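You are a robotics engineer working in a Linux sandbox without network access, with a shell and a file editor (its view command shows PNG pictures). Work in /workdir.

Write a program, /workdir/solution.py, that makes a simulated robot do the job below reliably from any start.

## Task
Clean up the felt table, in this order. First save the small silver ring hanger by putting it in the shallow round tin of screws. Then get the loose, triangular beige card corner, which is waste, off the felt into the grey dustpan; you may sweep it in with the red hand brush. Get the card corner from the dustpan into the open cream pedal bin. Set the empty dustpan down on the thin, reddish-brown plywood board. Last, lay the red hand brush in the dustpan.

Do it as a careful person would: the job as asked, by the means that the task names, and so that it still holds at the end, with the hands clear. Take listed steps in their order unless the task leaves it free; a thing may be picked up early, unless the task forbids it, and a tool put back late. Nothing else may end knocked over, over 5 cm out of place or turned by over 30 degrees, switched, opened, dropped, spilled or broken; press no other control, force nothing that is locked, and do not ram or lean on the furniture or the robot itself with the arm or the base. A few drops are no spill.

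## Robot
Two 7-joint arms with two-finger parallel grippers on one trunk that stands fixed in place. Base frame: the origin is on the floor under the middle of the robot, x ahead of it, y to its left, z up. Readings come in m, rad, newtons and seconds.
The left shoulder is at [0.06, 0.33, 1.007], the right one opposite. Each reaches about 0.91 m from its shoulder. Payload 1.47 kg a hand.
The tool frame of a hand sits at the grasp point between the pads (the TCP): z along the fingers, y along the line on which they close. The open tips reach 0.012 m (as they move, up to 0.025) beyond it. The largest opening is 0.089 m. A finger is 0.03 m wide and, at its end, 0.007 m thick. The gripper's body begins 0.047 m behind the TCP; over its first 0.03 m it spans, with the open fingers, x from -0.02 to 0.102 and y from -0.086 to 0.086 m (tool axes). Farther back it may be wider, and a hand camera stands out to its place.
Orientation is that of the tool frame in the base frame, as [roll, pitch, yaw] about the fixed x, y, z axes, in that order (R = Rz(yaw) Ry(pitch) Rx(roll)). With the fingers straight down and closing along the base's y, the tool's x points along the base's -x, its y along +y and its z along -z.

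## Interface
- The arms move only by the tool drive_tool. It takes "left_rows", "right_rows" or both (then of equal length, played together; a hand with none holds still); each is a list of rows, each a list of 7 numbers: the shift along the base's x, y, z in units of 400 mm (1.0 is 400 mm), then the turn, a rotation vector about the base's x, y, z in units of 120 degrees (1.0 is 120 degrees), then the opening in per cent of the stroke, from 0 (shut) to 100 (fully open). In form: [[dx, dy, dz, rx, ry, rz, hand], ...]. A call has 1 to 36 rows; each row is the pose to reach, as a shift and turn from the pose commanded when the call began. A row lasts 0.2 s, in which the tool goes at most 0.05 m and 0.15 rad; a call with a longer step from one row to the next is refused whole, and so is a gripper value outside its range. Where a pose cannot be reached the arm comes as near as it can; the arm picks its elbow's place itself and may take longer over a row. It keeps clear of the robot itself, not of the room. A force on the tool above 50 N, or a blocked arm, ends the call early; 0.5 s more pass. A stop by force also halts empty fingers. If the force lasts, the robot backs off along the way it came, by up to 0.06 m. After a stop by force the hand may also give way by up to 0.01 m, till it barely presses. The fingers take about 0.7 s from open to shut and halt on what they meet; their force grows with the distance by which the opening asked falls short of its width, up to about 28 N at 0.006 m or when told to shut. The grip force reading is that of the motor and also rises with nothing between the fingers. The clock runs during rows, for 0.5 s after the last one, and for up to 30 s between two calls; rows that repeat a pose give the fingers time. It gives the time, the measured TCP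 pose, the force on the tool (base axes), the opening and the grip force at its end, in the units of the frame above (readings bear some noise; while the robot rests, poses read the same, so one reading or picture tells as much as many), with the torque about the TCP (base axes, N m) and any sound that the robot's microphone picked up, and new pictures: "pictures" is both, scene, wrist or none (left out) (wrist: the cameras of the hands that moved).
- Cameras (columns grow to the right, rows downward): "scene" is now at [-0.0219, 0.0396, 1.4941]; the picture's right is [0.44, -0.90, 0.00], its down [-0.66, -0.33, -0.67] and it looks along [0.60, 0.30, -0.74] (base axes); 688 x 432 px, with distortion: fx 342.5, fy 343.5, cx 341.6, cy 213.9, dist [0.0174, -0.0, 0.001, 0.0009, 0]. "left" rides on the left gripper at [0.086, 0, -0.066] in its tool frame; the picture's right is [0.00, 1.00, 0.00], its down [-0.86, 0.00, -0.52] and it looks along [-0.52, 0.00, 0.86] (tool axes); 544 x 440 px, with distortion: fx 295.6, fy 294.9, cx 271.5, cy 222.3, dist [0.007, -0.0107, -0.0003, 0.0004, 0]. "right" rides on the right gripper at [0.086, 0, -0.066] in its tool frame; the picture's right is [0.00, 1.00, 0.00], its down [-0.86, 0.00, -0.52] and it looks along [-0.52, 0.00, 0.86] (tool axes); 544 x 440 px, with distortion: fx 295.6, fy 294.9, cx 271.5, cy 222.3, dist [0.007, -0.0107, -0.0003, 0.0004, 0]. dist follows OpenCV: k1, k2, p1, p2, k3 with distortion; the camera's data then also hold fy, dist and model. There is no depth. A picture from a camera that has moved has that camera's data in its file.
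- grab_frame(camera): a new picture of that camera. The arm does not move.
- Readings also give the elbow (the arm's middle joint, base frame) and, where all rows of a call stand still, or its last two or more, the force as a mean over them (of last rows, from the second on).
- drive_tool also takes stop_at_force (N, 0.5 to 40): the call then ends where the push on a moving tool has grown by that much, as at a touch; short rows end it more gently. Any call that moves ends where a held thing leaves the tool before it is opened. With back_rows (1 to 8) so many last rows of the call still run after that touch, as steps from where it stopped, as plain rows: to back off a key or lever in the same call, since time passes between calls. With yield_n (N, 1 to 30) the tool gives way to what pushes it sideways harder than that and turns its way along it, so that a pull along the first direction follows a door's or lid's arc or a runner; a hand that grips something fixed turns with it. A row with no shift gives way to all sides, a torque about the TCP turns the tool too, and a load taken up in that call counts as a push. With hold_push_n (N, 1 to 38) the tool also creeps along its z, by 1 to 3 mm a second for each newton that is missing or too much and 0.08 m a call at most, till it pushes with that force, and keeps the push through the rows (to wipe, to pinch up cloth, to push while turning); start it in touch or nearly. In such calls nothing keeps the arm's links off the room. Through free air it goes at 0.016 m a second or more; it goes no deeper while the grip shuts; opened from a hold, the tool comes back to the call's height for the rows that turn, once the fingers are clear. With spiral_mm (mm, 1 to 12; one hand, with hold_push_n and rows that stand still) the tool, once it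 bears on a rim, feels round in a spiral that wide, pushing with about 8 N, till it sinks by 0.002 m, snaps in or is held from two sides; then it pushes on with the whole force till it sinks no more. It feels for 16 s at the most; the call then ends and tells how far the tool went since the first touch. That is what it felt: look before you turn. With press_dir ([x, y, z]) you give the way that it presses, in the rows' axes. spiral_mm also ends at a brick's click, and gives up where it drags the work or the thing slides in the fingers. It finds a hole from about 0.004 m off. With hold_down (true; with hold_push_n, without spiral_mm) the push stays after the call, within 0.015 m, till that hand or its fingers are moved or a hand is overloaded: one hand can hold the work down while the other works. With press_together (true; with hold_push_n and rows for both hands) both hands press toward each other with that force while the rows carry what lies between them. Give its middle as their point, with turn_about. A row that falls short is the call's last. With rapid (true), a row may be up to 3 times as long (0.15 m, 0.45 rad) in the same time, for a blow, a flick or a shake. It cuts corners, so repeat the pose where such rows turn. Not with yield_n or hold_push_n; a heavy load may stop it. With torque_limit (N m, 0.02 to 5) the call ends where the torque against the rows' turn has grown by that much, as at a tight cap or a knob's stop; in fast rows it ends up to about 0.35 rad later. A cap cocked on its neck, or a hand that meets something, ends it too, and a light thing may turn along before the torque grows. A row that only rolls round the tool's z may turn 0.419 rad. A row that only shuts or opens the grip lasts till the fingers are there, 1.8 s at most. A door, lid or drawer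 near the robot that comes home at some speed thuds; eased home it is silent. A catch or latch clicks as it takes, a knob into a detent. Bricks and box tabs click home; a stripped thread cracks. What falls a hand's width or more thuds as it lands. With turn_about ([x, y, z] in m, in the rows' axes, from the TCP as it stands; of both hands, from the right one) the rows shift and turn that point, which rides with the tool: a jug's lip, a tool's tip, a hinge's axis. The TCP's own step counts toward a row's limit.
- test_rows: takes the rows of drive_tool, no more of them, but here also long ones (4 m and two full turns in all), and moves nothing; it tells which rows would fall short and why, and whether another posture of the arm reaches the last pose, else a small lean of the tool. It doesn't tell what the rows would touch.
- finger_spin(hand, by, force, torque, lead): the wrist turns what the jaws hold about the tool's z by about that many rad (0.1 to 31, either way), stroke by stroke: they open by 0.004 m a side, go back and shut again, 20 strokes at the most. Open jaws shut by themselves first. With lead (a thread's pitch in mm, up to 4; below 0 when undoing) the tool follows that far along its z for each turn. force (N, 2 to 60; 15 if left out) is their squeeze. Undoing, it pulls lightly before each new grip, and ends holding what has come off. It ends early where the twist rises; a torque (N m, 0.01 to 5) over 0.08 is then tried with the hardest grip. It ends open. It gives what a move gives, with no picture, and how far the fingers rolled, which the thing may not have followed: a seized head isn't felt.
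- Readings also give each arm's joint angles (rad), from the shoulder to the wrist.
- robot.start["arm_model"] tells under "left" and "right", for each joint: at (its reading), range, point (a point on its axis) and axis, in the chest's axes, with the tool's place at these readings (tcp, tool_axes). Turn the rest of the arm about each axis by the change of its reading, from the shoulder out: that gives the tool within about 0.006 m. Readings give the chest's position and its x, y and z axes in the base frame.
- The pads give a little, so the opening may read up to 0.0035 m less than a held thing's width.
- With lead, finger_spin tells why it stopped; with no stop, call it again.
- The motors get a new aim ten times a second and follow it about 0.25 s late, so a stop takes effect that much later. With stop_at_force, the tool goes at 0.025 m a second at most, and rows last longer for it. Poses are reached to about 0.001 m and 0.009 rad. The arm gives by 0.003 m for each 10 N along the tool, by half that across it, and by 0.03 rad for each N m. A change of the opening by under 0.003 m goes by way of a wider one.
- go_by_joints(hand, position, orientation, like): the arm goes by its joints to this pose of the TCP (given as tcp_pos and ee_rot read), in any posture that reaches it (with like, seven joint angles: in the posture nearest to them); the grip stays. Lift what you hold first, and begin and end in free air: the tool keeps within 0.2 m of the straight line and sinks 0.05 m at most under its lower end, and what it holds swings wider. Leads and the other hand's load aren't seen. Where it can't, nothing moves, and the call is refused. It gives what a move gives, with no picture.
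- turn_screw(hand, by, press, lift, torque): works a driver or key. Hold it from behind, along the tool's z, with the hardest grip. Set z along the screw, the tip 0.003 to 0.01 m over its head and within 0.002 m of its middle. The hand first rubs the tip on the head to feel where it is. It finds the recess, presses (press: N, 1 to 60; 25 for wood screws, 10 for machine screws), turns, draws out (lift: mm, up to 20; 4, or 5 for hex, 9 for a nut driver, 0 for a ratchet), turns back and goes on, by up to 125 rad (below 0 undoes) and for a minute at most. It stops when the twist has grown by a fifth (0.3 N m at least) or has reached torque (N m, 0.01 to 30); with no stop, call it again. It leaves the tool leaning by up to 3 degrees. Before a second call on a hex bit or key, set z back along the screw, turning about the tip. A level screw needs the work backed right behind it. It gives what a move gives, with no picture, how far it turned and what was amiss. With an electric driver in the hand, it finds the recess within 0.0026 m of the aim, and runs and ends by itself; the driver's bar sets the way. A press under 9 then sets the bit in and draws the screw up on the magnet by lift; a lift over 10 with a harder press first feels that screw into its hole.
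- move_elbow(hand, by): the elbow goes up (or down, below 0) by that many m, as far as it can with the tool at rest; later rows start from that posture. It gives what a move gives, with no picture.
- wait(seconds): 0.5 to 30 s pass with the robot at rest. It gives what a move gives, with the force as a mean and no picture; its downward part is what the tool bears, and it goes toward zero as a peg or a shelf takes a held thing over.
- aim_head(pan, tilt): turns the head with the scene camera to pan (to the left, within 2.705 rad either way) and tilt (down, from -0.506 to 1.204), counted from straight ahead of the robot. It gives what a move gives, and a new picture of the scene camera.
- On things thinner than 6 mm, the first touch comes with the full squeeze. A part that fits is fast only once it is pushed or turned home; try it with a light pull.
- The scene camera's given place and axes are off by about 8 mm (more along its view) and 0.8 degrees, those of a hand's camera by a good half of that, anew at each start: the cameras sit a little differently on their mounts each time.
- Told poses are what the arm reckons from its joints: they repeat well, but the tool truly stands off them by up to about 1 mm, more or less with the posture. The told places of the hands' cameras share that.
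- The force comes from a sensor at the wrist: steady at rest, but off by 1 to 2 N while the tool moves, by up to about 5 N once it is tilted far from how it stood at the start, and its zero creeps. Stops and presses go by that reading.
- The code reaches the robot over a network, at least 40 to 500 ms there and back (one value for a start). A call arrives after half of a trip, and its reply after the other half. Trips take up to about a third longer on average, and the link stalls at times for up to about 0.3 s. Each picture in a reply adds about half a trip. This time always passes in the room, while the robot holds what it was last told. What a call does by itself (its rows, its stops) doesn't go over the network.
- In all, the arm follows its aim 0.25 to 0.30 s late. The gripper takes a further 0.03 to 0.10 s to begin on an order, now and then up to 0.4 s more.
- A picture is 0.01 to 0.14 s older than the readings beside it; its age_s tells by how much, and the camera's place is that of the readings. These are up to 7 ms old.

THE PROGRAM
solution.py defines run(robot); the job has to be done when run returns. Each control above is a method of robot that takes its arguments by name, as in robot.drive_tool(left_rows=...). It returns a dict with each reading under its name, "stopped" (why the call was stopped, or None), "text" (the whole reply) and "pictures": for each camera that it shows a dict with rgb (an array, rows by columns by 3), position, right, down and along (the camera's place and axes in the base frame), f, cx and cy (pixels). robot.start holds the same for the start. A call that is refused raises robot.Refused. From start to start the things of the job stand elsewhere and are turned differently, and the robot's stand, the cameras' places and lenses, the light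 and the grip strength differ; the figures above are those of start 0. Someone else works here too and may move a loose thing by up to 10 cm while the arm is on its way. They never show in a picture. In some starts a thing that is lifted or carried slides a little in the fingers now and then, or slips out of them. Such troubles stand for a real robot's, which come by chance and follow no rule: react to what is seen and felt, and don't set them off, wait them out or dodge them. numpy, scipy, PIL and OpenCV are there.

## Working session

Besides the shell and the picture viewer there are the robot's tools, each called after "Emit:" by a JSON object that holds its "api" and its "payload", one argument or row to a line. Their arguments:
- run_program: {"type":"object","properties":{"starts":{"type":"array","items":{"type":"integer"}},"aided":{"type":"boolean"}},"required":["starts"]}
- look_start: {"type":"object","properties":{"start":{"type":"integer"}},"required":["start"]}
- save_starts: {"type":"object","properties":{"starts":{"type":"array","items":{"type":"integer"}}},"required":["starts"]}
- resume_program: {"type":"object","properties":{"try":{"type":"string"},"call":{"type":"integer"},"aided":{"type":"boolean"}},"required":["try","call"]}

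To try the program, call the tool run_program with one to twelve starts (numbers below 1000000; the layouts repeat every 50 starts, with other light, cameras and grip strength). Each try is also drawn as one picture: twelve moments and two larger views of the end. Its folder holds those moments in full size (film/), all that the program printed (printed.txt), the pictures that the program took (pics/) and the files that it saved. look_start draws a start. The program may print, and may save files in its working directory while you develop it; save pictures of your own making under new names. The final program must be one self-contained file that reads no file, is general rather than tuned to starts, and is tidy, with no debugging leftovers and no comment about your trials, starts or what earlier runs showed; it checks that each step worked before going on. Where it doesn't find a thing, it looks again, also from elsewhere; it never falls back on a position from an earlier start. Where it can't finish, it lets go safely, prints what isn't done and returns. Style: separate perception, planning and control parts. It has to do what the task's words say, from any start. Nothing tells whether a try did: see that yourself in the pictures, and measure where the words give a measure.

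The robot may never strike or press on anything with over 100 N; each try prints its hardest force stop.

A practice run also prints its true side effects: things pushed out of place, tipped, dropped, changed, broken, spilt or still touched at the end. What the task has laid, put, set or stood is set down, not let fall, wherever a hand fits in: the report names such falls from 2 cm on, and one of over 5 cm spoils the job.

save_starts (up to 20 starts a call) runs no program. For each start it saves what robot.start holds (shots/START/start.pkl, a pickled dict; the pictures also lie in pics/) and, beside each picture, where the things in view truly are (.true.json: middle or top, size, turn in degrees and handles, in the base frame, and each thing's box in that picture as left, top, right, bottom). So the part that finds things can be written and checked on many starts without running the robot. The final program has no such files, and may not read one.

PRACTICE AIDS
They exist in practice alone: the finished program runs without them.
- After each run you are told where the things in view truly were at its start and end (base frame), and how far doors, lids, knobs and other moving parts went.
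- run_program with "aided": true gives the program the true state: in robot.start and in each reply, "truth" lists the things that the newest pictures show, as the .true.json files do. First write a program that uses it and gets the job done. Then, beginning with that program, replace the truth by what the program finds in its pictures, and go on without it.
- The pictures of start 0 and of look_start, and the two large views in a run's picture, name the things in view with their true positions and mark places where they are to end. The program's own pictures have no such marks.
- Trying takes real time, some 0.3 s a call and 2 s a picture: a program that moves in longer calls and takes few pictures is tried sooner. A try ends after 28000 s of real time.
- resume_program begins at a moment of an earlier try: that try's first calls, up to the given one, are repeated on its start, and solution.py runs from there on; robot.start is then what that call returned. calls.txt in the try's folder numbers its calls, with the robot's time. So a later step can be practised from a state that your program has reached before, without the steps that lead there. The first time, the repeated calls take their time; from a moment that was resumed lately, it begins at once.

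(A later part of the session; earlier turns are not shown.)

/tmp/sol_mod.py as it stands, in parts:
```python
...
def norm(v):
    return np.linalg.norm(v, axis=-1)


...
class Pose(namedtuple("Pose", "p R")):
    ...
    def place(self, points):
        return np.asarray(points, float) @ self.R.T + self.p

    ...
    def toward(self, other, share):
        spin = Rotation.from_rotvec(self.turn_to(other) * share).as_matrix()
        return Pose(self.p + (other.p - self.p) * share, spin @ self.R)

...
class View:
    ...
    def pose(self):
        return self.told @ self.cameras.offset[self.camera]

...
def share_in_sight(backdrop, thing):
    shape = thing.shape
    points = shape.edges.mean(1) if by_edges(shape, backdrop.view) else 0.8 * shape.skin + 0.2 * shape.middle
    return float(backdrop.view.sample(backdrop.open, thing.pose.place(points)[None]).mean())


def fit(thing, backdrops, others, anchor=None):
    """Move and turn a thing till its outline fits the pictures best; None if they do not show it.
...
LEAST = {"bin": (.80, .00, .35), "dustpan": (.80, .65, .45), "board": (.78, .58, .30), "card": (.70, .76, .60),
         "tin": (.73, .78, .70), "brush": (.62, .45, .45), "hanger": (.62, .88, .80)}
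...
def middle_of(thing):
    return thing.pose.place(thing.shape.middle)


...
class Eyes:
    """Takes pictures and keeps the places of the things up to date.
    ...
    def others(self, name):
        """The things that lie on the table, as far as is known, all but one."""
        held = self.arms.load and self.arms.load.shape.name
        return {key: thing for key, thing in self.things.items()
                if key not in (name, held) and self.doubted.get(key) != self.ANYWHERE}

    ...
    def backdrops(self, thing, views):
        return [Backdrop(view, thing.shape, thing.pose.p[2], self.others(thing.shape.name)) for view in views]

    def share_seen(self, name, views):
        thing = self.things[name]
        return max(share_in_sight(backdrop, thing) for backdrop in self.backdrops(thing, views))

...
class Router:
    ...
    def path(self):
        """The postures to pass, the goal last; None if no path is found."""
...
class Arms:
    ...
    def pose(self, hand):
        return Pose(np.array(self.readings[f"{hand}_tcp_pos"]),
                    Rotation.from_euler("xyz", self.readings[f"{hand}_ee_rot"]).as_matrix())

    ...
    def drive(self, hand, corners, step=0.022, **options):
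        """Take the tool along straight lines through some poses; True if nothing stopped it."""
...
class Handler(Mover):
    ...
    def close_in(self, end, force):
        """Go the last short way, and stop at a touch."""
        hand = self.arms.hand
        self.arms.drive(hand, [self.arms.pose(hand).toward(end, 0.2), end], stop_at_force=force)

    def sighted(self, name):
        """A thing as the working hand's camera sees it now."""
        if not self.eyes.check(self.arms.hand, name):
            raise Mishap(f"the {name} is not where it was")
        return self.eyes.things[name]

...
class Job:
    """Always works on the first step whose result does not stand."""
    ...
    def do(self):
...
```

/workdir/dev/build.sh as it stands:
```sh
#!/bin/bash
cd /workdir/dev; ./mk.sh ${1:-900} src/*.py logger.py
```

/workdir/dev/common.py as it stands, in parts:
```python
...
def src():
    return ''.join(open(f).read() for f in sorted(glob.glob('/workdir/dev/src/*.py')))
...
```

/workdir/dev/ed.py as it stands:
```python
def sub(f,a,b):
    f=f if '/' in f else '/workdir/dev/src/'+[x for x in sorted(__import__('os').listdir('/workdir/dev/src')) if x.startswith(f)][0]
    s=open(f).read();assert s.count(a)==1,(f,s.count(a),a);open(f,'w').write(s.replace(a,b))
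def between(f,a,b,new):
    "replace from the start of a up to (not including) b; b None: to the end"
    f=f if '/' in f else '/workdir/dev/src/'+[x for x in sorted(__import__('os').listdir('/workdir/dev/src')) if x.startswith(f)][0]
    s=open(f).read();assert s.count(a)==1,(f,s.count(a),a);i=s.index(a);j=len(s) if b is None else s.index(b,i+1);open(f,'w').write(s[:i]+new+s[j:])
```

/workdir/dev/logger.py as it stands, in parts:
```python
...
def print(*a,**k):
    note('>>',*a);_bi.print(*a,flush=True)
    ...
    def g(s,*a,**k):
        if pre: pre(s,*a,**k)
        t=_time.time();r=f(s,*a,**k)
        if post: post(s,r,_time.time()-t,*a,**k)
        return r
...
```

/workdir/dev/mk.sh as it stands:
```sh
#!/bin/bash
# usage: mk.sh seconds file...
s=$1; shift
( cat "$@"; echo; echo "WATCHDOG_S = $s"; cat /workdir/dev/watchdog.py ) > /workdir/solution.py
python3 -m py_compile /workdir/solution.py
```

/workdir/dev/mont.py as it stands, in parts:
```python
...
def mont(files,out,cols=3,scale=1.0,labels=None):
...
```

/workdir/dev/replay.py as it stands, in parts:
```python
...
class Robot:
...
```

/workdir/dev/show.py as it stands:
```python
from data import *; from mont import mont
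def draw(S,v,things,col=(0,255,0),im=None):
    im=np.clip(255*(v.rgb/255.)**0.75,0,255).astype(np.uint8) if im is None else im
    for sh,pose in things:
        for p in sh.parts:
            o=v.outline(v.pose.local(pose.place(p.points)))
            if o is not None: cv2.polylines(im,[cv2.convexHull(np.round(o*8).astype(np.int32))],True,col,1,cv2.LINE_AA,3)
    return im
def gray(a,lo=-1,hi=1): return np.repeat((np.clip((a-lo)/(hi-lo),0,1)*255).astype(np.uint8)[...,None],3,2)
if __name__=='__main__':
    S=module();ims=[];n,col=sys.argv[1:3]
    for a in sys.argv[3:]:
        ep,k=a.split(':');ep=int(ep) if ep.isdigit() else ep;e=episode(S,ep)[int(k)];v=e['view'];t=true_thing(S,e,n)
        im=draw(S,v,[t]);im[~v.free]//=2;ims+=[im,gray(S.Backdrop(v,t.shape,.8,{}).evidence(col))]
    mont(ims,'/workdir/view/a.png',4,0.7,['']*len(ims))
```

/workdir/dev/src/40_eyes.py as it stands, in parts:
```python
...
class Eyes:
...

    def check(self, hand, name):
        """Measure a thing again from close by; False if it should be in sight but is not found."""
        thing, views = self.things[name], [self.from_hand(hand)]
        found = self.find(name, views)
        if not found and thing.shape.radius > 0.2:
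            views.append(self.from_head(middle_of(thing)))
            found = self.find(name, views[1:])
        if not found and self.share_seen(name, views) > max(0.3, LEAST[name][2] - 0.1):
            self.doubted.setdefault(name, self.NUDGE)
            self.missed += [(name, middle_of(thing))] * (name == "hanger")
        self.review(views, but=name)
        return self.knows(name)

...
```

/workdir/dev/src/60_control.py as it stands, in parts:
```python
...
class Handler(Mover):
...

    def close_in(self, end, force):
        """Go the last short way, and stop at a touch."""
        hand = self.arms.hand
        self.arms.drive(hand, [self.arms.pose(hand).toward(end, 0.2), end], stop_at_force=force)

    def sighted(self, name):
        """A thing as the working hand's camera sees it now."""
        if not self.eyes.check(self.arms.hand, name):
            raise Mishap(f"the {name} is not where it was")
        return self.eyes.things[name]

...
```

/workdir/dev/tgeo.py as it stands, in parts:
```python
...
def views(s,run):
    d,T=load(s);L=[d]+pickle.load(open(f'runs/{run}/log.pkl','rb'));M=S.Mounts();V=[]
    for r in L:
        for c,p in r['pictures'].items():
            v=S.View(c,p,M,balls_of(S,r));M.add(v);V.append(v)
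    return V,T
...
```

```bash
cd /workdir/dev; cat src/35_fit.py; cat tview.py tconf.py replay.py
```

```text
# ======================================================================================
# Perception: finding things by their outlines and colours
# ======================================================================================

# fill: the share of the outline that has the right colours; clear: the share of its surroundings
# that shows what should lie beneath; seen: the share of the thing that the best picture shows.
Sighting = namedtuple("Sighting", "thing score fill clear seen")

TABLE_GRID = ((0.1, -1.2), (1.2, 1.2))


def covers(thing, low, high, point):
    local = thing.pose.local(point)[:2]
    return bool((local > low).all() and (local < high).all())


def level_at(point, things):
    """The height of what a thing at this point rests on."""
    if "dustpan" in things and covers(things["dustpan"], *PAN_BODY, point):
        return things["dustpan"].pose.p[2] + PAN_FLOOR
    if "board" in things and covers(things["board"], -BOARD_HALF, BOARD_HALF, point):
        return TABLE + BOARD_TOP
    return TABLE


def resting(shape, x, y, yaw, others):
    """A thing at a place on the table, at the height of what lies there."""
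    if shape.name in ("board", "bin"):
        return Thing(shape, Pose.flat(x, y, yaw))
    return Thing(shape, Pose.flat(x, y, yaw, level_at(Pose.flat(x, y, yaw).place(shape.middle), others)))


class Backdrop:
    """What one picture would show without a certain thing, and where that thing would be hidden."""

    def __init__(self, view, shape, level, others):
        above = level + shape.highs[:, 2].max() / 3
        self.view, self.open = view, view.free & ~view.shadow(others.values(), above)
        self.match = view.likeness("felt")
        for points, colour in ((pose.place(part.points), part.colour) for other, pose in others.values() for part in other.parts):
            if points[:, 2].max() <= above + 0.004:
                area = np.zeros(view.size, np.uint8)
                paint(area, view.outline(view.pose.local(points)), 1)
                self.match = np.maximum(self.match, area * view.likeness(colour.split()[0]))
        if shape is HANGER:
            self.match = self.match * (1 - view.likeness("mirror"))

    def evidence(self, colour):
        """How much each pixel speaks for a colour rather than for the backdrop, from -1 to 1."""
        if colour.endswith(" or shade"):
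            return np.maximum(self.evidence(colour.split()[0]), 0)
        like = self.view.likeness(colour)
        return (like - np.maximum(self.match, 1 - like)) * self.open


class Window:
    """The part of a picture round a thing, scaled to suit the thing's size."""

    def __init__(self, backdrop, thing):
        self.backdrop, self.view, self.camera, self.shape = backdrop, backdrop.view, backdrop.view.pose, thing.shape
        radius, middle = self.shape.radius, thing.pose.place(self.shape.middle)
        self.rim = np.clip(0.3 * radius, 0.008, 0.02)
        low, high = self.shape.lows.min(0) - 0.03, self.shape.highs.max(0) + 0.03
        bounds = drum((0.24, 0), (0.24, high[2])) if self.shape is BIN else box(*np.ravel((low, high), "F"))
        span = self.view.outline(self.camera.local(thing.pose.place(bounds)))
        limits = np.array(self.view.size[::-1]) - 1
        self.low, high = np.clip([span.min(0), span.max(0)] if span is not None else np.zeros((2, 2)), 0, limits)
        self.depth = max(self.camera.local(middle)[2], 0.1)
        self.scale = min(self.depth / self.view.focal[0] / max(radius / 70, 0.0006), 3.0)
        self.size = tuple(((high - self.low) * self.scale).astype(int) + 1)
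        self.colours = sorted({part.colour for part in self.shape.parts})
        self.evidence = [self.cut(backdrop.evidence(colour)) for colour in self.colours]

    def cut(self, image):
        image = np.asarray(image, np.float32)
        to_image = np.column_stack([np.eye(2) / self.scale, self.low])
        return cv2.warpAffine(blur(image, 0.4 / self.scale) if self.scale < 0.7 else image, to_image, self.size,
                              flags=cv2.INTER_LINEAR | cv2.WARP_INVERSE_MAP)

    def labels(self, pose):
        """For each pixel, which of the thing's colours it would show: 1, 2, ..., or 0 for none."""
        seen_from = self.camera.inverse() @ pose
        labels = np.zeros(self.size[::-1], np.uint8)
        for k in np.argsort(-norm(seen_from.place(self.shape.lows + self.shape.highs) + seen_from.p)):
            points, colour = self.shape.parts[k]
            outline = self.view.outline(seen_from.place(points))
            if outline is not None:
                paint(labels, (outline - self.low) * self.scale, 1 + self.colours.index(colour))
        return labels

    def score(self, pose):
        """The evidence for a pose, in pixels of the picture."""
        labels = self.labels(pose)
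        return sum(evidence[labels == k + 1].sum() for k, evidence in enumerate(self.evidence)) / self.scale ** 2

    def tally(self, pose):
        """The pixels in sight within the outline and how many fit, and the same for a rim round it."""
        labels, in_sight = self.labels(pose), self.cut(self.backdrop.open) > 0.5
        fitting = 0.0
        for k, colour in enumerate(self.colours):
            fits = self.cut(self.view.likeness(colour)) if colour == "dark" else (self.evidence[k] + 1) / 2
            fitting += fits[(labels == k + 1) & in_sight].sum()
        rim = self.rim * self.view.focal[0] / self.depth * self.scale
        away = cv2.distanceTransform((labels == 0).astype(np.uint8), cv2.DIST_L2, 3)
        around = (away > 0.3 * rim) & (away < 1.3 * rim) & in_sight
        clear = self.cut(self.backdrop.match)[around].sum()
        return np.array([np.count_nonzero(labels * in_sight), fitting, around.sum(), clear]) / self.scale ** 2


class EdgeWindow:
    """A close picture of a large thing, judged by its edges; the thing may seem a little larger or smaller."""

    OFFSETS = np.linspace(-0.012, 0.012, 25)
    SIZES = np.array([0.97, 0.985, 1.0, 1.015])
    BREADTH = 20

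    def __init__(self, backdrop, thing):
        self.backdrop, self.view, self.camera = backdrop, backdrop.view, backdrop.view.pose
        edges, middle = thing.shape.edges, thing.shape.edges.mean((0, 1))
        self.edges = middle + (edges - middle) * self.SIZES[:, None, None, None]
        self.lengthwise = abs(edges[:, 1] - edges[:, 0]).argmax(1) == 0
        self.field = np.dstack([*self.view.edges, np.ones(self.view.size)]).astype(np.float32)
        self.field *= grow(backdrop.open, -2)[..., None]

    def responses(self, pose):
        """For each size and edge, the pixels in sight and how many lie on a like edge at each sideways offset."""
        ends = (self.camera.inverse() @ pose).place(self.edges.reshape(-1, 2, 3))
        first, last = self.view.pixels(ends[:, 0]), self.view.pixels(ends[:, 1])
        length = norm(last - first) * (ends[..., 2].min(1) > 0.06)
        nx, ny = unit((last - first)[:, ::-1] * (1, -1) + 1e-6).T
        sideways = np.stack([nx, ny], 1) * self.view.focal[0] / np.maximum(ends[..., 2].mean(1), 0.06)[:, None]
        spots = np.linspace(first, last, 14)[1:-1, :, None] + sideways[:, None] * self.OFFSETS[:, None]
        spots = spots.reshape(12, -1, 2).astype(np.float32)
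        found = cv2.remap(self.field, spots, None, cv2.INTER_LINEAR).mean(0).reshape(len(ends), -1, 3)
        alike = found[..., 0] * (ny * ny - nx * nx)[:, None] + found[..., 1] * (2 * nx * ny)[:, None]
        return ((length * found[:, len(self.OFFSETS) // 2, 2]).reshape(len(self.SIZES), -1),
                (length[:, None] * np.maximum(alike, 0)).reshape(len(self.SIZES), -1, len(self.OFFSETS)))

    def scores(self, alike):
        return self.BREADTH * (alike * (1 - abs(self.OFFSETS) / 0.012)).max(-1).sum(-1)

    def score(self, pose):
        return self.scores(self.responses(pose)[1]).max()

    def tally(self, pose):
        """As for a window; of the edges along and across the thing, those that fit worse count."""
        in_sight, alike = self.responses(pose)
        size = self.scores(alike).argmax()
        in_sight, met = in_sight[size], alike[size][:, abs(self.OFFSETS) < 0.0025].max(1)
        fill = min((met[kind].sum() + 10) / (in_sight[kind].sum() + 15) for kind in (self.lengthwise, ~self.lengthwise))
        return self.BREADTH * in_sight.sum() * np.array([1, fill, 1, 1])


def by_edges(shape, view):
    return view.close and shape is BIN or view.camera != "scene" and shape is PAN


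def share_in_sight(backdrop, thing):
    shape = thing.shape
    points = shape.edges.mean(1) if by_edges(shape, backdrop.view) else 0.8 * shape.skin + 0.2 * shape.middle
    return float(backdrop.view.sample(backdrop.open, thing.pose.place(points)[None]).mean())


def fit(thing, backdrops, others, anchor=None):
    """Move and turn a thing till its outline fits the pictures best; None if they do not show it.

    Where the pictures leave it open, the thing keeps to the anchor, its last known pose.
    """
    shape, level = thing.shape, thing.pose.p[2]
    if max(share_in_sight(backdrop, thing) for backdrop in backdrops) < 0.1:
        return None
    windows = [(EdgeWindow if by_edges(shape, backdrop.view) else Window)(backdrop, thing) for backdrop in backdrops]
    arm = 0.6 * norm(shape.corners[:, :2]).max()
    area = sum(window.tally(thing.pose)[0] for window in windows)

    def score(state):
        pose = Pose.flat(state[0], state[1], state[2] / arm, level)
        off = [*(pose.p - anchor.p)[:2], arm * wrap(pose.yaw - anchor.yaw)] if anchor else 0
        return sum(window.score(pose) for window in windows) - area * np.minimum(np.abs(off), 0.03).sum()

    state, axes = np.array([*thing.pose.p[:2], thing.pose.yaw * arm]), rot_z(thing.pose.yaw).T
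    if shape is TIN or shape is BIN and all(window.view.close for window in windows):
        axes = axes[:2]
    elif shape is BIN and thing.pose is not anchor:
        state = climb(score, state, 0.012, axes[:2])
        state = max((state + (0, 0, yaw * arm) for yaw in wrap(turns(18))), key=score)
    state = climb(score, state, min(0.012, 0.25 * shape.radius), axes)
    found = resting(shape, state[0], state[1], state[2] / arm, others)
    inside, fitting, around, clear = sum(window.tally(found.pose) for window in windows)
    seen = max(share_in_sight(window.backdrop, found) for window in windows)
    return Sighting(found, score(state), fitting / max(inside, 20), clear / max(around, 20), seen)


def climb(score, state, step, axes):
    """A local maximum, found by trial steps that shrink."""
    best = score(state)
    for _ in range(60):
        before = state
        for axis in axes:
            for trial in (state + step * axis, state - step * axis):
                value = score(trial)
                if value > best:
                    best, state = value, trial
                    break
        if state is before:
            step /= 2
            if step < 0.0003:
                break
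        elif score(2 * state - before) > best:
            state = 2 * state - before
            best = score(state)
    return state


def plan_scores(shape, backdrops, grid, yaws):
    """For each turn and place of a low thing, how well the pictures, laid flat, match its plan."""
    half = int(norm(shape.corners[:, :2]).max() / grid.cell) + 10
    layers = {}
    for part, low, high in zip(shape.parts, shape.lows[:, 2], shape.highs[:, 2]):
        if part.colour != "dark":
            layers.setdefault((part.colour, round((0.8 * low + 0.2 * high) / 0.02) * 0.02), []).append(part)
    maps = {(colour, z): flat_map(backdrops, [b.evidence(colour) for b in backdrops], grid.points(TABLE + z))
            for colour, z in layers}
    clutter = flat_map(backdrops, [(1 - b.match) * b.open for b in backdrops], grid.points(TABLE))
    clutter_weight = 0.7 if shape.radius > 0.1 else 2.0
    scores = np.zeros((len(yaws), *grid.shape), np.float32)
    for score, yaw in zip(scores, yaws):
        whole = np.zeros((2 * half + 1,) * 2, bool)
        for key, parts in layers.items():
            plan = np.zeros(whole.shape, np.uint8)
            for part in parts:
                paint(plan, (part.points @ rot_z(yaw).T)[:, 1::-1] / grid.cell + half, 1)
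            score += correlate(maps[key], plan)
            whole |= plan > 0
        rim = grow(whole, 8 if shape.radius < 0.1 else 5) & ~grow(whole, 3)
        score -= correlate(clutter, rim * clutter_weight * whole.sum() / rim.sum())
    return scores


def bin_scores(backdrops, grid):
    """For each place of the bin, how much of its wall the pictures show there."""
    score = np.zeros(grid.shape)
    for backdrop in backdrops:
        cream = backdrop.evidence("cream")
        for outward, height in product(ring(1, 0, 12), (0.06, 0.14, 0.22, 0.3)):
            points = grid.points(TABLE + height) + 0.12 * outward
            ray = backdrop.view.pose.p - points
            score += backdrop.view.sample(cream, points) * np.maximum(ray @ outward, 0) / norm(ray) ** 3
    return score[None]


def rough_places(shape, backdrops, others, bounds, count):
    """The places within reach where the pictures best match a thing's colours."""
    backdrops = [backdrop for backdrop in backdrops if not (backdrop.view.close and len(shape.edges))]
    if not backdrops:
        return
    grid = Grid(*bounds, np.clip(shape.radius / 14, 0.002, 0.012))
    yaws = turns(1 if shape is TIN else 12 if shape.radius < 0.03 else 24)
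    scores = bin_scores(backdrops, grid) if shape is BIN else plan_scores(shape, backdrops, grid, yaws)
    reach = np.minimum(*(norm(grid.points(TABLE) - shoulder) for shoulder in SHOULDER.values()))
    best = scores.max(0) * (reach < (1.1 if shape.name in ("brush", "board") else 0.93))
    for _ in range(count):
        row, col = np.unravel_index(best.argmax(), best.shape)
        if best[row, col] <= 0:
            return
        yield resting(shape, *grid.point(row, col, TABLE)[:2], yaws[scores[:, row, col].argmax()], others)
        cv2.circle(best, (int(col), int(row)), int(np.clip(shape.radius, 0.03, 0.08) / grid.cell), 0, -1)


def correlate(image, kernel):
    return cv2.filter2D(image, -1, kernel.astype(np.float32), borderType=cv2.BORDER_CONSTANT)


def flat_map(backdrops, images, points):
    """The mean of some pictures' values at a raster of points; the nearer pictures count more."""
    total, weight = 0.0, 0.05
    for backdrop, image in zip(backdrops, images):
        near = 1 / np.maximum(norm(points - backdrop.view.pose.p), 0.3) ** 2
        total = total + near * backdrop.view.sample(image, points)
        weight = weight + near * backdrop.view.sample(backdrop.open, points)
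    return (total / weight).astype(np.float32)


def hanger_in_tin(view, tin):
    """How well the hanger's outline matches the edges within the tin in a close picture, up to 1."""
    cell, half = 0.0007, 30
    points = Grid(tin.pose.p - TIN_RADIUS, tin.pose.p + TIN_RADIUS, cell).points(tin.pose.p[2] + 0.005)
    off_middle = norm((points - tin.pose.p)[..., :2])
    inside = (off_middle < TIN_RADIUS - 0.006) * (view.sample(grow(view.free, -2), points) > 0.99)
    edges = [field * inside for field in edge_field(view.sample(view.colour[0], points), 0.012)]
    best = 0.0
    for yaw, pitch in product(turns(36), (0, 0.4, 0.8)):
        plan = np.zeros((2 * half + 1,) * 2, np.uint8)
        for part in HANGER.parts:
            paint(plan, (part.points @ (rot_z(yaw) @ rot_y(pitch)).T)[:, 1::-1] / cell + half, 1)
        wanted = edge_field(plan, 0.2)
        score = sum(correlate(field, kernel) for field, kernel in zip(edges, wanted)) / np.hypot(*wanted).sum()
        best = max(best, score[off_middle < TIN_RADIUS - 0.012].max())
    return best


def card_in_bin(view, bin_):
    """The area of the largest beige patch on the bin's floor, in a picture taken from above."""
    cell = 0.002
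    points = Grid(bin_.pose.p - BIN_RADIUS, bin_.pose.p + BIN_RADIUS, cell).points(TABLE + 0.04)
    at_mouth = points + (view.pose.p - points) * (BIN_HEIGHT - 0.04) / (view.pose.p[2] - TABLE - 0.04)
    inside = np.maximum(*(norm((p - bin_.pose.p)[..., :2]) for p in (points, at_mouth))) < BIN_RADIUS - 0.012
    inside &= view.sample(view.free, points) > 0.99
    if not inside.any():
        return 0.0
    light, red, yellow = (blur(view.sample(channel, points), 1.5) for channel in view.colour)
    beige = inside & (red + yellow > np.median((red + yellow)[inside]) + 0.12) & (light > np.median(light[inside]) + 0.1)
    areas = cv2.connectedComponentsWithStats(grow(grow(beige, -2), 2).astype(np.uint8))[2][1:, cv2.CC_STAT_AREA]
    return areas.max(initial=0) * cell ** 2


def table_front(views, things):
    """The table's front edge: the level direction from it across the table, and its offset that way."""
    grid = Grid((-0.1, -1.0), (0.8, 1.0), 0.005)
    points, rise = grid.points(TABLE), 0.0
    for view in views:
        in_sight = grow(view.sample(view.free & ~view.shadow(things.values(), 0), points) > 0.99, -3)
        felt = blur(view.sample(view.felt, points), 1.0)
        rise = rise + np.stack([cv2.Sobel(felt, cv2.CV_32F, k, 1 - k) * in_sight for k in (0, 1)], -1)
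    edge = norm(rise) > 0.5
    points, rise = points[edge][:, :2], rise[edge]
    best = (-np.inf, None, None)
    for across in map(heading, np.radians(np.arange(-70, 70.1, 0.5))):
        votes, offsets = np.histogram(points @ across[:2], np.arange(-0.1, 0.55, 0.005), weights=rise @ across[:2])
        votes = np.convolve(votes, (1, 2, 1), "same")
        best = max(best, (votes.max(), across, offsets[votes.argmax()]), key=lambda entry: entry[0])
    return best[1:]


def find_frame(views, things, front):
    """The face of the big gold frame that leans at the table's end; None if its foot is not seen."""
    (across, edge), bin_ = front, things["bin"].pose.p
    points = Grid(*TABLE_GRID, 0.005).points(TABLE)
    gold = np.zeros(points.shape[:2], bool)
    for view in views:
        seen = view.sample(view.likeness("gold") * (view.free & ~view.shadow(things.values(), 0)), points) > 0.4
        gold |= grow(grow(seen, -1), 1)
    points = points[gold & (points @ across > edge + 0.03) & (points @ across < edge + 0.85)]
    gaps = []
    for side in (1, -1):
        beyond = np.sort((points - bin_) @ np.cross(UP, across) * side)
        gaps += [(gap, side) for gap in beyond[beyond > 0.1][20:21] if gap < 0.55]
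    if not gaps:
        return None
    gap, side = min(gaps)
    outward = side * np.cross(UP, across)
    normal = outward * np.cos(FRAME_LEAN) - UP * np.sin(FRAME_LEAN)
    return Wall(normal, (bin_ + (gap - 0.015) * outward) @ normal)
"tview.py NAME COLOUR run#n ...: true place (green), fit from it (red), evidence"
from data import *; from show import draw,gray; from mont import mont
S=module();n,col=sys.argv[1:3];ims=[];lab=[];cache={}
for a in sys.argv[3:]:
    r,k=a.split('#');ep='0%s_start%s'%tuple(r.split('/'));es=cache.setdefault(ep,None) or episode(S,ep);cache[ep]=es
    e=[e for e in es if e['n']==int(k)][0];v=e['view'];t=true_thing(S,e,n);others={k:true_thing(S,e,k) for k in S.STANCES if k!=n and resting(e,k)}
    B=S.Backdrop(v,t.shape,t.pose.p[2],others);s=S.fit(t,[B],others,t.pose);im=draw(S,v,[t])
    if s: im=draw(S,v,[s.thing],(255,0,0),im)
    im[~B.open]//=2;print(a,s and np.round(s[1:],2),'felt',np.round(np.median((np.log(v.rgb[...,1]+5.)-v.colour[0])),2))
    if s and col!='edges':
        m=v.shadow([t],0,0)&B.open;print('   in',[np.percentile(c[m],[10,50,90]).round(2).tolist() for c in v.colour])
    ims+=[im,gray(np.hypot(*v.edges)*2-1 if col=='edges' else B.evidence(col))];lab+=[a,'']
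mont(ims,'/workdir/view/a.png',2 if len(ims)<5 else 4,1 if len(ims)<5 else .62,lab)
"how often a thing at its true place is confirmed: tconf.py K N -> /tmp/conf_K.pkl ; tconf.py show"
from data import *
if sys.argv[1]!='show':
    S=module();K,N=map(int,sys.argv[1:3]);rng=np.random.default_rng(0);R=[];names=sys.argv[3].split(',') if len(sys.argv)>3 else list(S.STANCES)
    for ep in [r for r in RUNS if int(r[:3])>=int(os.environ.get('FROM',18))][K::N]:
        es=episode(S,ep)
        for e in es[:75]:
            v=e['view']
            if e['stage']=='survey': continue
            for n in names:
                if not resting(e,n) or n not in e['seen']: continue
                t=true_thing(S,e,n);others={k:true_thing(S,e,k) for k in S.STANCES if k!=n and resting(e,k)}
                if not S.shows_well(v,t) or n=='hanger' and 'tin' in others and S.norm(t.pose.p-others['tin'].pose.p)<.04 or n=='card' and S.norm(t.pose.p-others['bin'].pose.p)<.12: continue
                B=S.Backdrop(v,t.shape,t.pose.p[2],others);sh=S.share_in_sight(B,t)
                if sh<.2: continue
                p=S.Pose.flat(*(t.pose.p[:2]+.004*S.heading(rng.random()*7)[:2]),t.pose.yaw+.02,t.pose.p[2]);s=S.fit(S.Thing(t.shape,p),[B],others,p)
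                if s: R.append((n,e['tag'],e['n'],'head' if v.camera=='scene' else 'edge' if S.by_edges(t.shape,v) and v.close else 'close' if v.close else 'far',sh,1000*S.norm(S.middle_of(s.thing)-S.middle_of(t)),*s[2:],e['stage']))
    pickle.dump(R,open('/tmp/conf_%d.pkl'%K,'wb'))
else:
    S=module();R=sum((pickle.load(open(f,'rb')) for f in glob.glob('/tmp/conf_*.pkl')),[])
    for n in S.STANCES:
        for kind in('head','far','close','edge'):
            o='';bad=[]
            for lo,hi in((.2,.35),(.35,.5),(.5,.7),(.7,1.01)):
                r=[x for x in R if x[0]==n and x[3]==kind and lo<=x[4]<hi];ok=[(np.array(x[6:9])>=S.LEAST[n]-S.LENIENCY).all() for x in r]
                o+=' | %2d/%2d e%2.0f'%(len(r)-sum(ok),len(r),max([x[5] for x,k in zip(r,ok) if k],default=0));bad+=[x for x,k in zip(r,ok) if not k and x[4]>max(.3,S.LEAST[n][2]-.1)]
            if any(x[0]==n and x[3]==kind for x in R): print('%-8s%-6s'%(n,kind),o,' '.join('%s#%d(%.1f %.2f %.2f)'%(x[1].split()[0],x[2],x[4],x[6],x[7]) for x in bad[:int(os.environ.get('BAD',4))]))
"replay.py RUN: feeds the logged replies of a run to the present source, as long as the kinds of calls agree"
import sys,os;sys.path.insert(0,'/workdir/dev')
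from common import *; from logs import entries
class Diverged(BaseException): pass
def replies(run):
    out=[];pics=[e['file'] for e in entries(run)]
    with open(f'/workdir/runs/{run}/replies.pkl','rb') as f:
        for _ in range(5000):
            try: out.append(pickle.load(f))
            except EOFError: break
    for c,a,r in out:
        for p in ((r or {}).get('pictures') or {}).values(): p['file']=pics.pop(0)
    return out
class Robot:
    class Refused(Exception): pass
    def __init__(s,run,stop=10**9): s.R=replies(run);s.k=0;s.stop=stop;s.start=s.full(s.R[0][2])
    def full(s,r):
        for p in (r.get('pictures') or {}).values(): p['rgb']=cv2.imread(p['file'])[...,::-1].copy()
        return r
    def __getattr__(s,name):
        def f(**a):
            s.k+=1
            if s.k>=min(len(s.R),s.stop) or s.R[s.k][0]!=name: raise Diverged(s.k,name)
            if s.R[s.k][2] is None: raise s.Refused('as logged')
            return s.full(s.R[s.k][2])
        return f
def replay(run,stop=10**9,log=False):
    "the module and the job as they stand when call number `stop` is asked for"
    import types
    text=src()+(open('/workdir/dev/logger.py').read() if log else '');open('/tmp/sol_mod.py','w').write(text);S=types.ModuleType('sol');exec(compile(text,'/tmp/sol_mod.py','exec'),S.__dict__)
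    os.makedirs('/tmp/rp',exist_ok=True);os.chdir('/tmp/rp');robot=Robot(run,stop);job=S.Job(robot)
    try: job.do()
    except Diverged as e: print('stopped at',e.args)
    except S.Trouble as e: print('TROUBLE',e)
    return S,job
if __name__=='__main__': replay(sys.argv[1],log=True)
```

```bash
cd /workdir/dev; cat > /tmp/dbg.py <<'E'
import sys;sys.path.insert(0,'/workdir/dev')
from replay import *
from show import draw,gray; from mont import mont
import types
run,name=sys.argv[1:3];want=set(map(int,sys.argv[3:]))
S=types.ModuleType('sol');exec(compile(src(),'/tmp/sol_mod.py','exec'),S.__dict__);robot=Robot(run,max(want)+1);job=S.Job(robot);ims=[];lab=[]
f0=S.Eyes.find
def find(s,n,views):
    if n==name and robot.k in want:
        want.discard(robot.k);t=s.things[n];v=views[-1];B=s.backdrops(t,[v]);g=S.fit(t,B,s.others(n),t.pose)
        print(robot.k,v.camera,'share %.2f'%S.share_in_sight(B[0],t),g and np.round(g[2:],2),g and round(1000*S.norm(g.thing.pose.p-t.pose.p)))
        im=draw(S,v,[t])
        if g: im=draw(S,v,[g.thing],(255,0,0),im)
        im[~B[0].open]//=3;ims.append(im);lab.append(str(robot.k))
    return f0(s,n,views)
S.Eyes.find=find
try: job.do()
except Diverged as e: print('stopped',e.args)
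mont(ims,'/workdir/view/a.png',3,.8,lab)
E
cp /tmp/dbg.py dbg.py; OMP_NUM_THREADS=1 timeout 400 python3 dbg.py 025_start8 dustpan 116 119 122 147 148 151
```

```text
116 left share 0.19 [0.67 1.   0.17] 5
119 left share 0.07 None None
Trying again: the dustpan is not where it was.
122 left share 0.21 [0.67 1.   0.17] 5
147 left share 0.21 [0.87 1.   0.17] 4
148 scene share 0.35 [0.65 0.91 0.28] 10
Trying again: the dustpan is not where it was.
151 scene share 0.39 [0.64 0.92 0.33] 8
stopped (152, 'go_by_joints')
```

View /workdir/view/a.png

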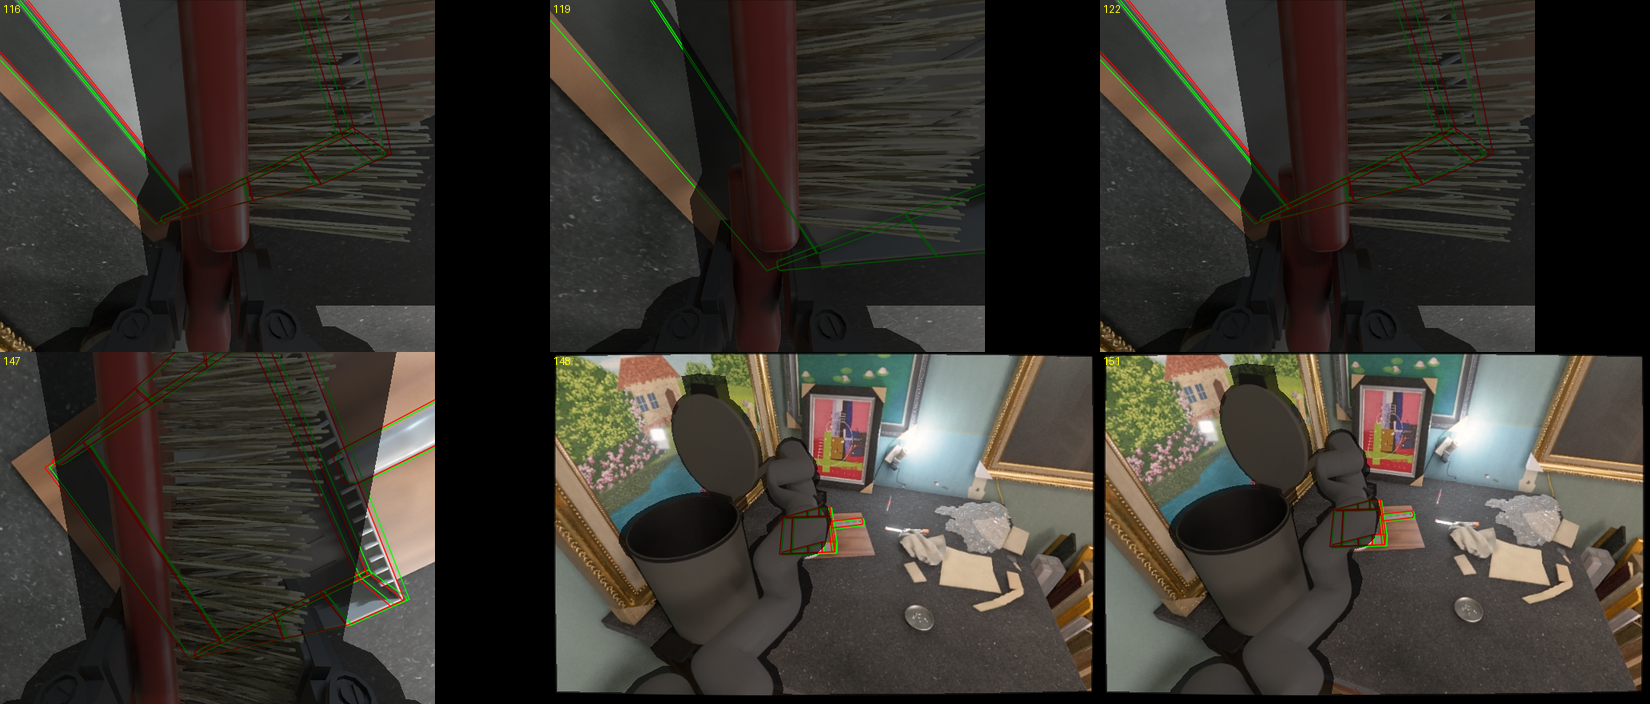

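```bash
cd /workdir/runs; ls 025_start35 025_start35/film | head -30; python3 - <<'E'
import cv2,numpy as np
ims=[cv2.imread('/workdir/runs/%s/film.png'%r)[600:,:640] for r in ('025_start35','025_start8','024_start26','025_start9')]
cv2.imwrite('/workdir/view/a.png',cv2.resize(np.vstack([np.hstack(ims[:2]),np.hstack(ims[2:])]),None,fx=1.3,fy=1.3))
E
```

```text
025_start35:
calls.txt
film
film.png
log.txt
pics
pics.pkl
printed.txt
replies.pkl
solution.py

025_start35/film:
00_0s.png
01_6s.png
02_24s.png
03_49s.png
04_67s.png
05_84s.png
06_103s.png
07_122s.png
08_145s.png
09_174s.png
10_210s.png
11_223s.png
```

View /workdir/view/a.png

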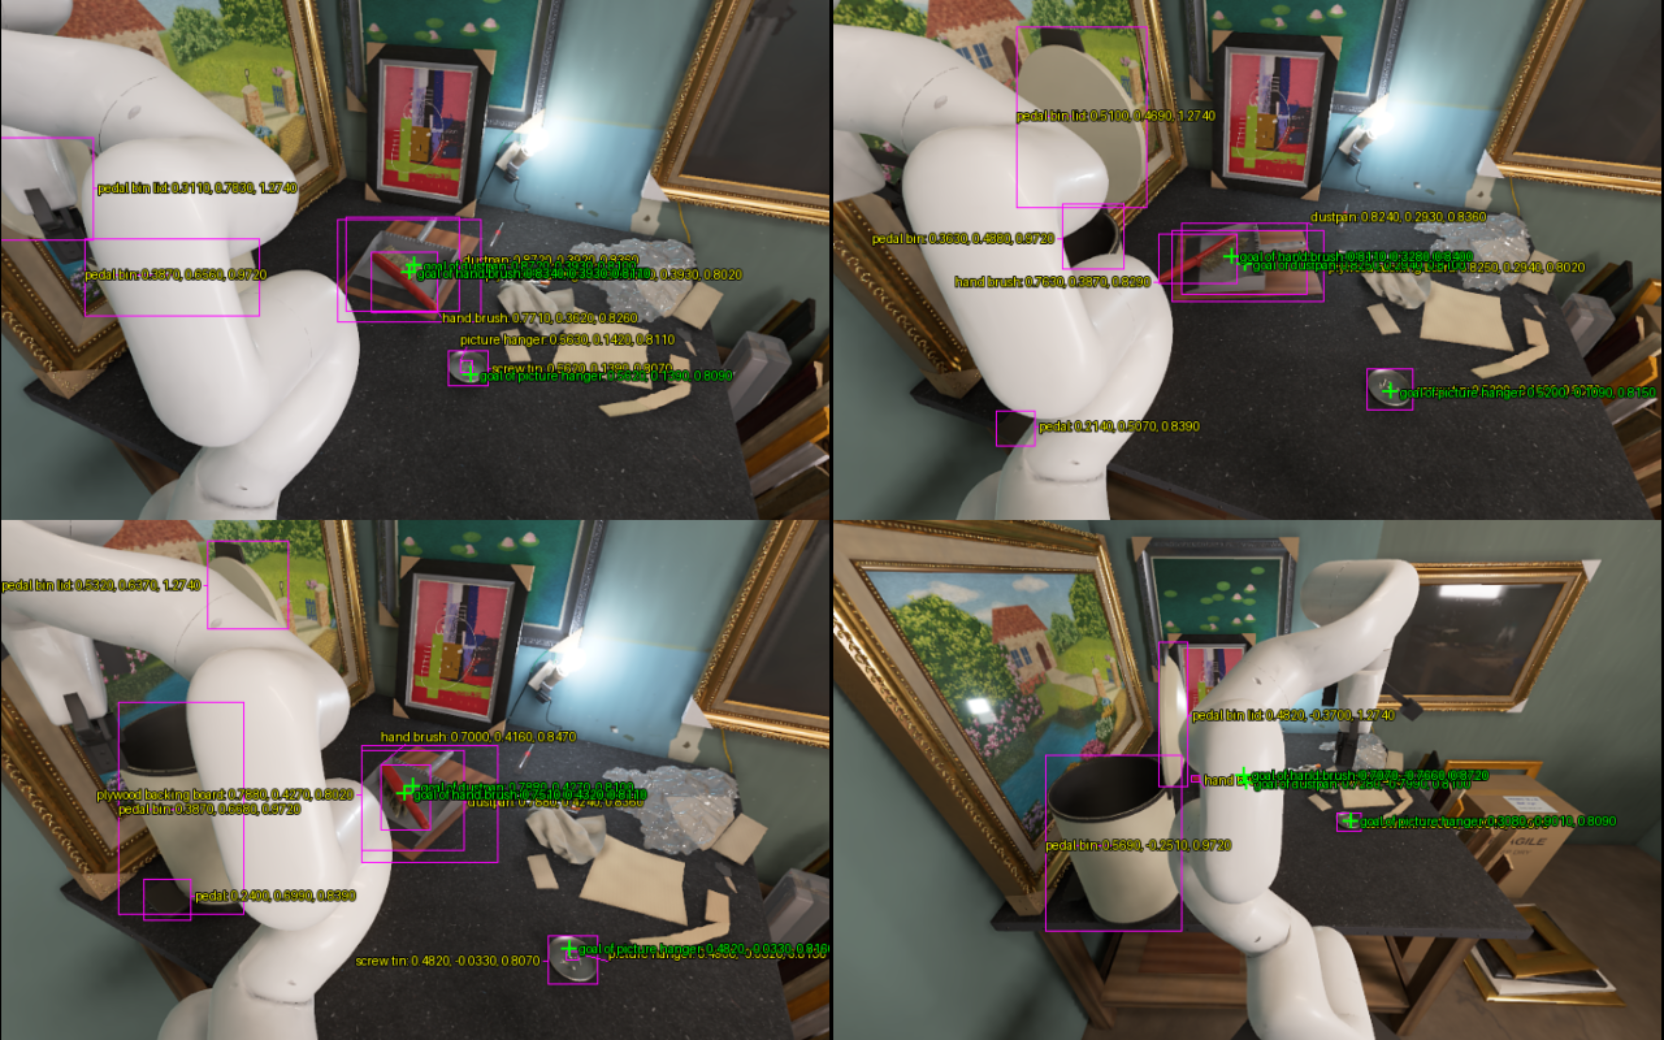

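```bash
cd /workdir/dev; python3 - <<'E'
from ed import *
sub('40','''        if not found and self.share_seen(name, views) > max(0.3, LEAST[name][2] - 0.1):
''','''        if not found and any(self.belies(backdrop, thing) for backdrop in self.backdrops(thing, views)):
''')
sub('40','''    def check(self, hand, name):''','''    def belies(self, backdrop, thing):
        """Whether a picture in which a thing was not found shows that it has left its place."""
        name, share = thing.shape.name, share_in_sight(backdrop, thing)
        if share < max(0.3, LEAST[name][2] - 0.1):
            return False
        part = share < 0.5 and fit(thing, [backdrop], self.others(name), thing.pose)
        return not (part and part.fill > 0.55 and norm(middle_of(part.thing) - middle_of(thing)) < 0.015)

    def check(self, hand, name):''')
between('60','''    def close_in(self''','''    def sighted(self''','''    def close_in(self, end, force):
        """Go the last short way, and stop at a touch; a touch well short of the end has to be felt twice."""
        hand = self.arms.hand
        for _ in range(2):
            self.arms.drive(hand, [self.arms.pose(hand).toward(end, 0.2), end], stop_at_force=force)
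            if norm(self.arms.pose(hand).p - end.p) < 0.015:
                return

''')
E
./build.sh 1200
```

```text
(no output)
```

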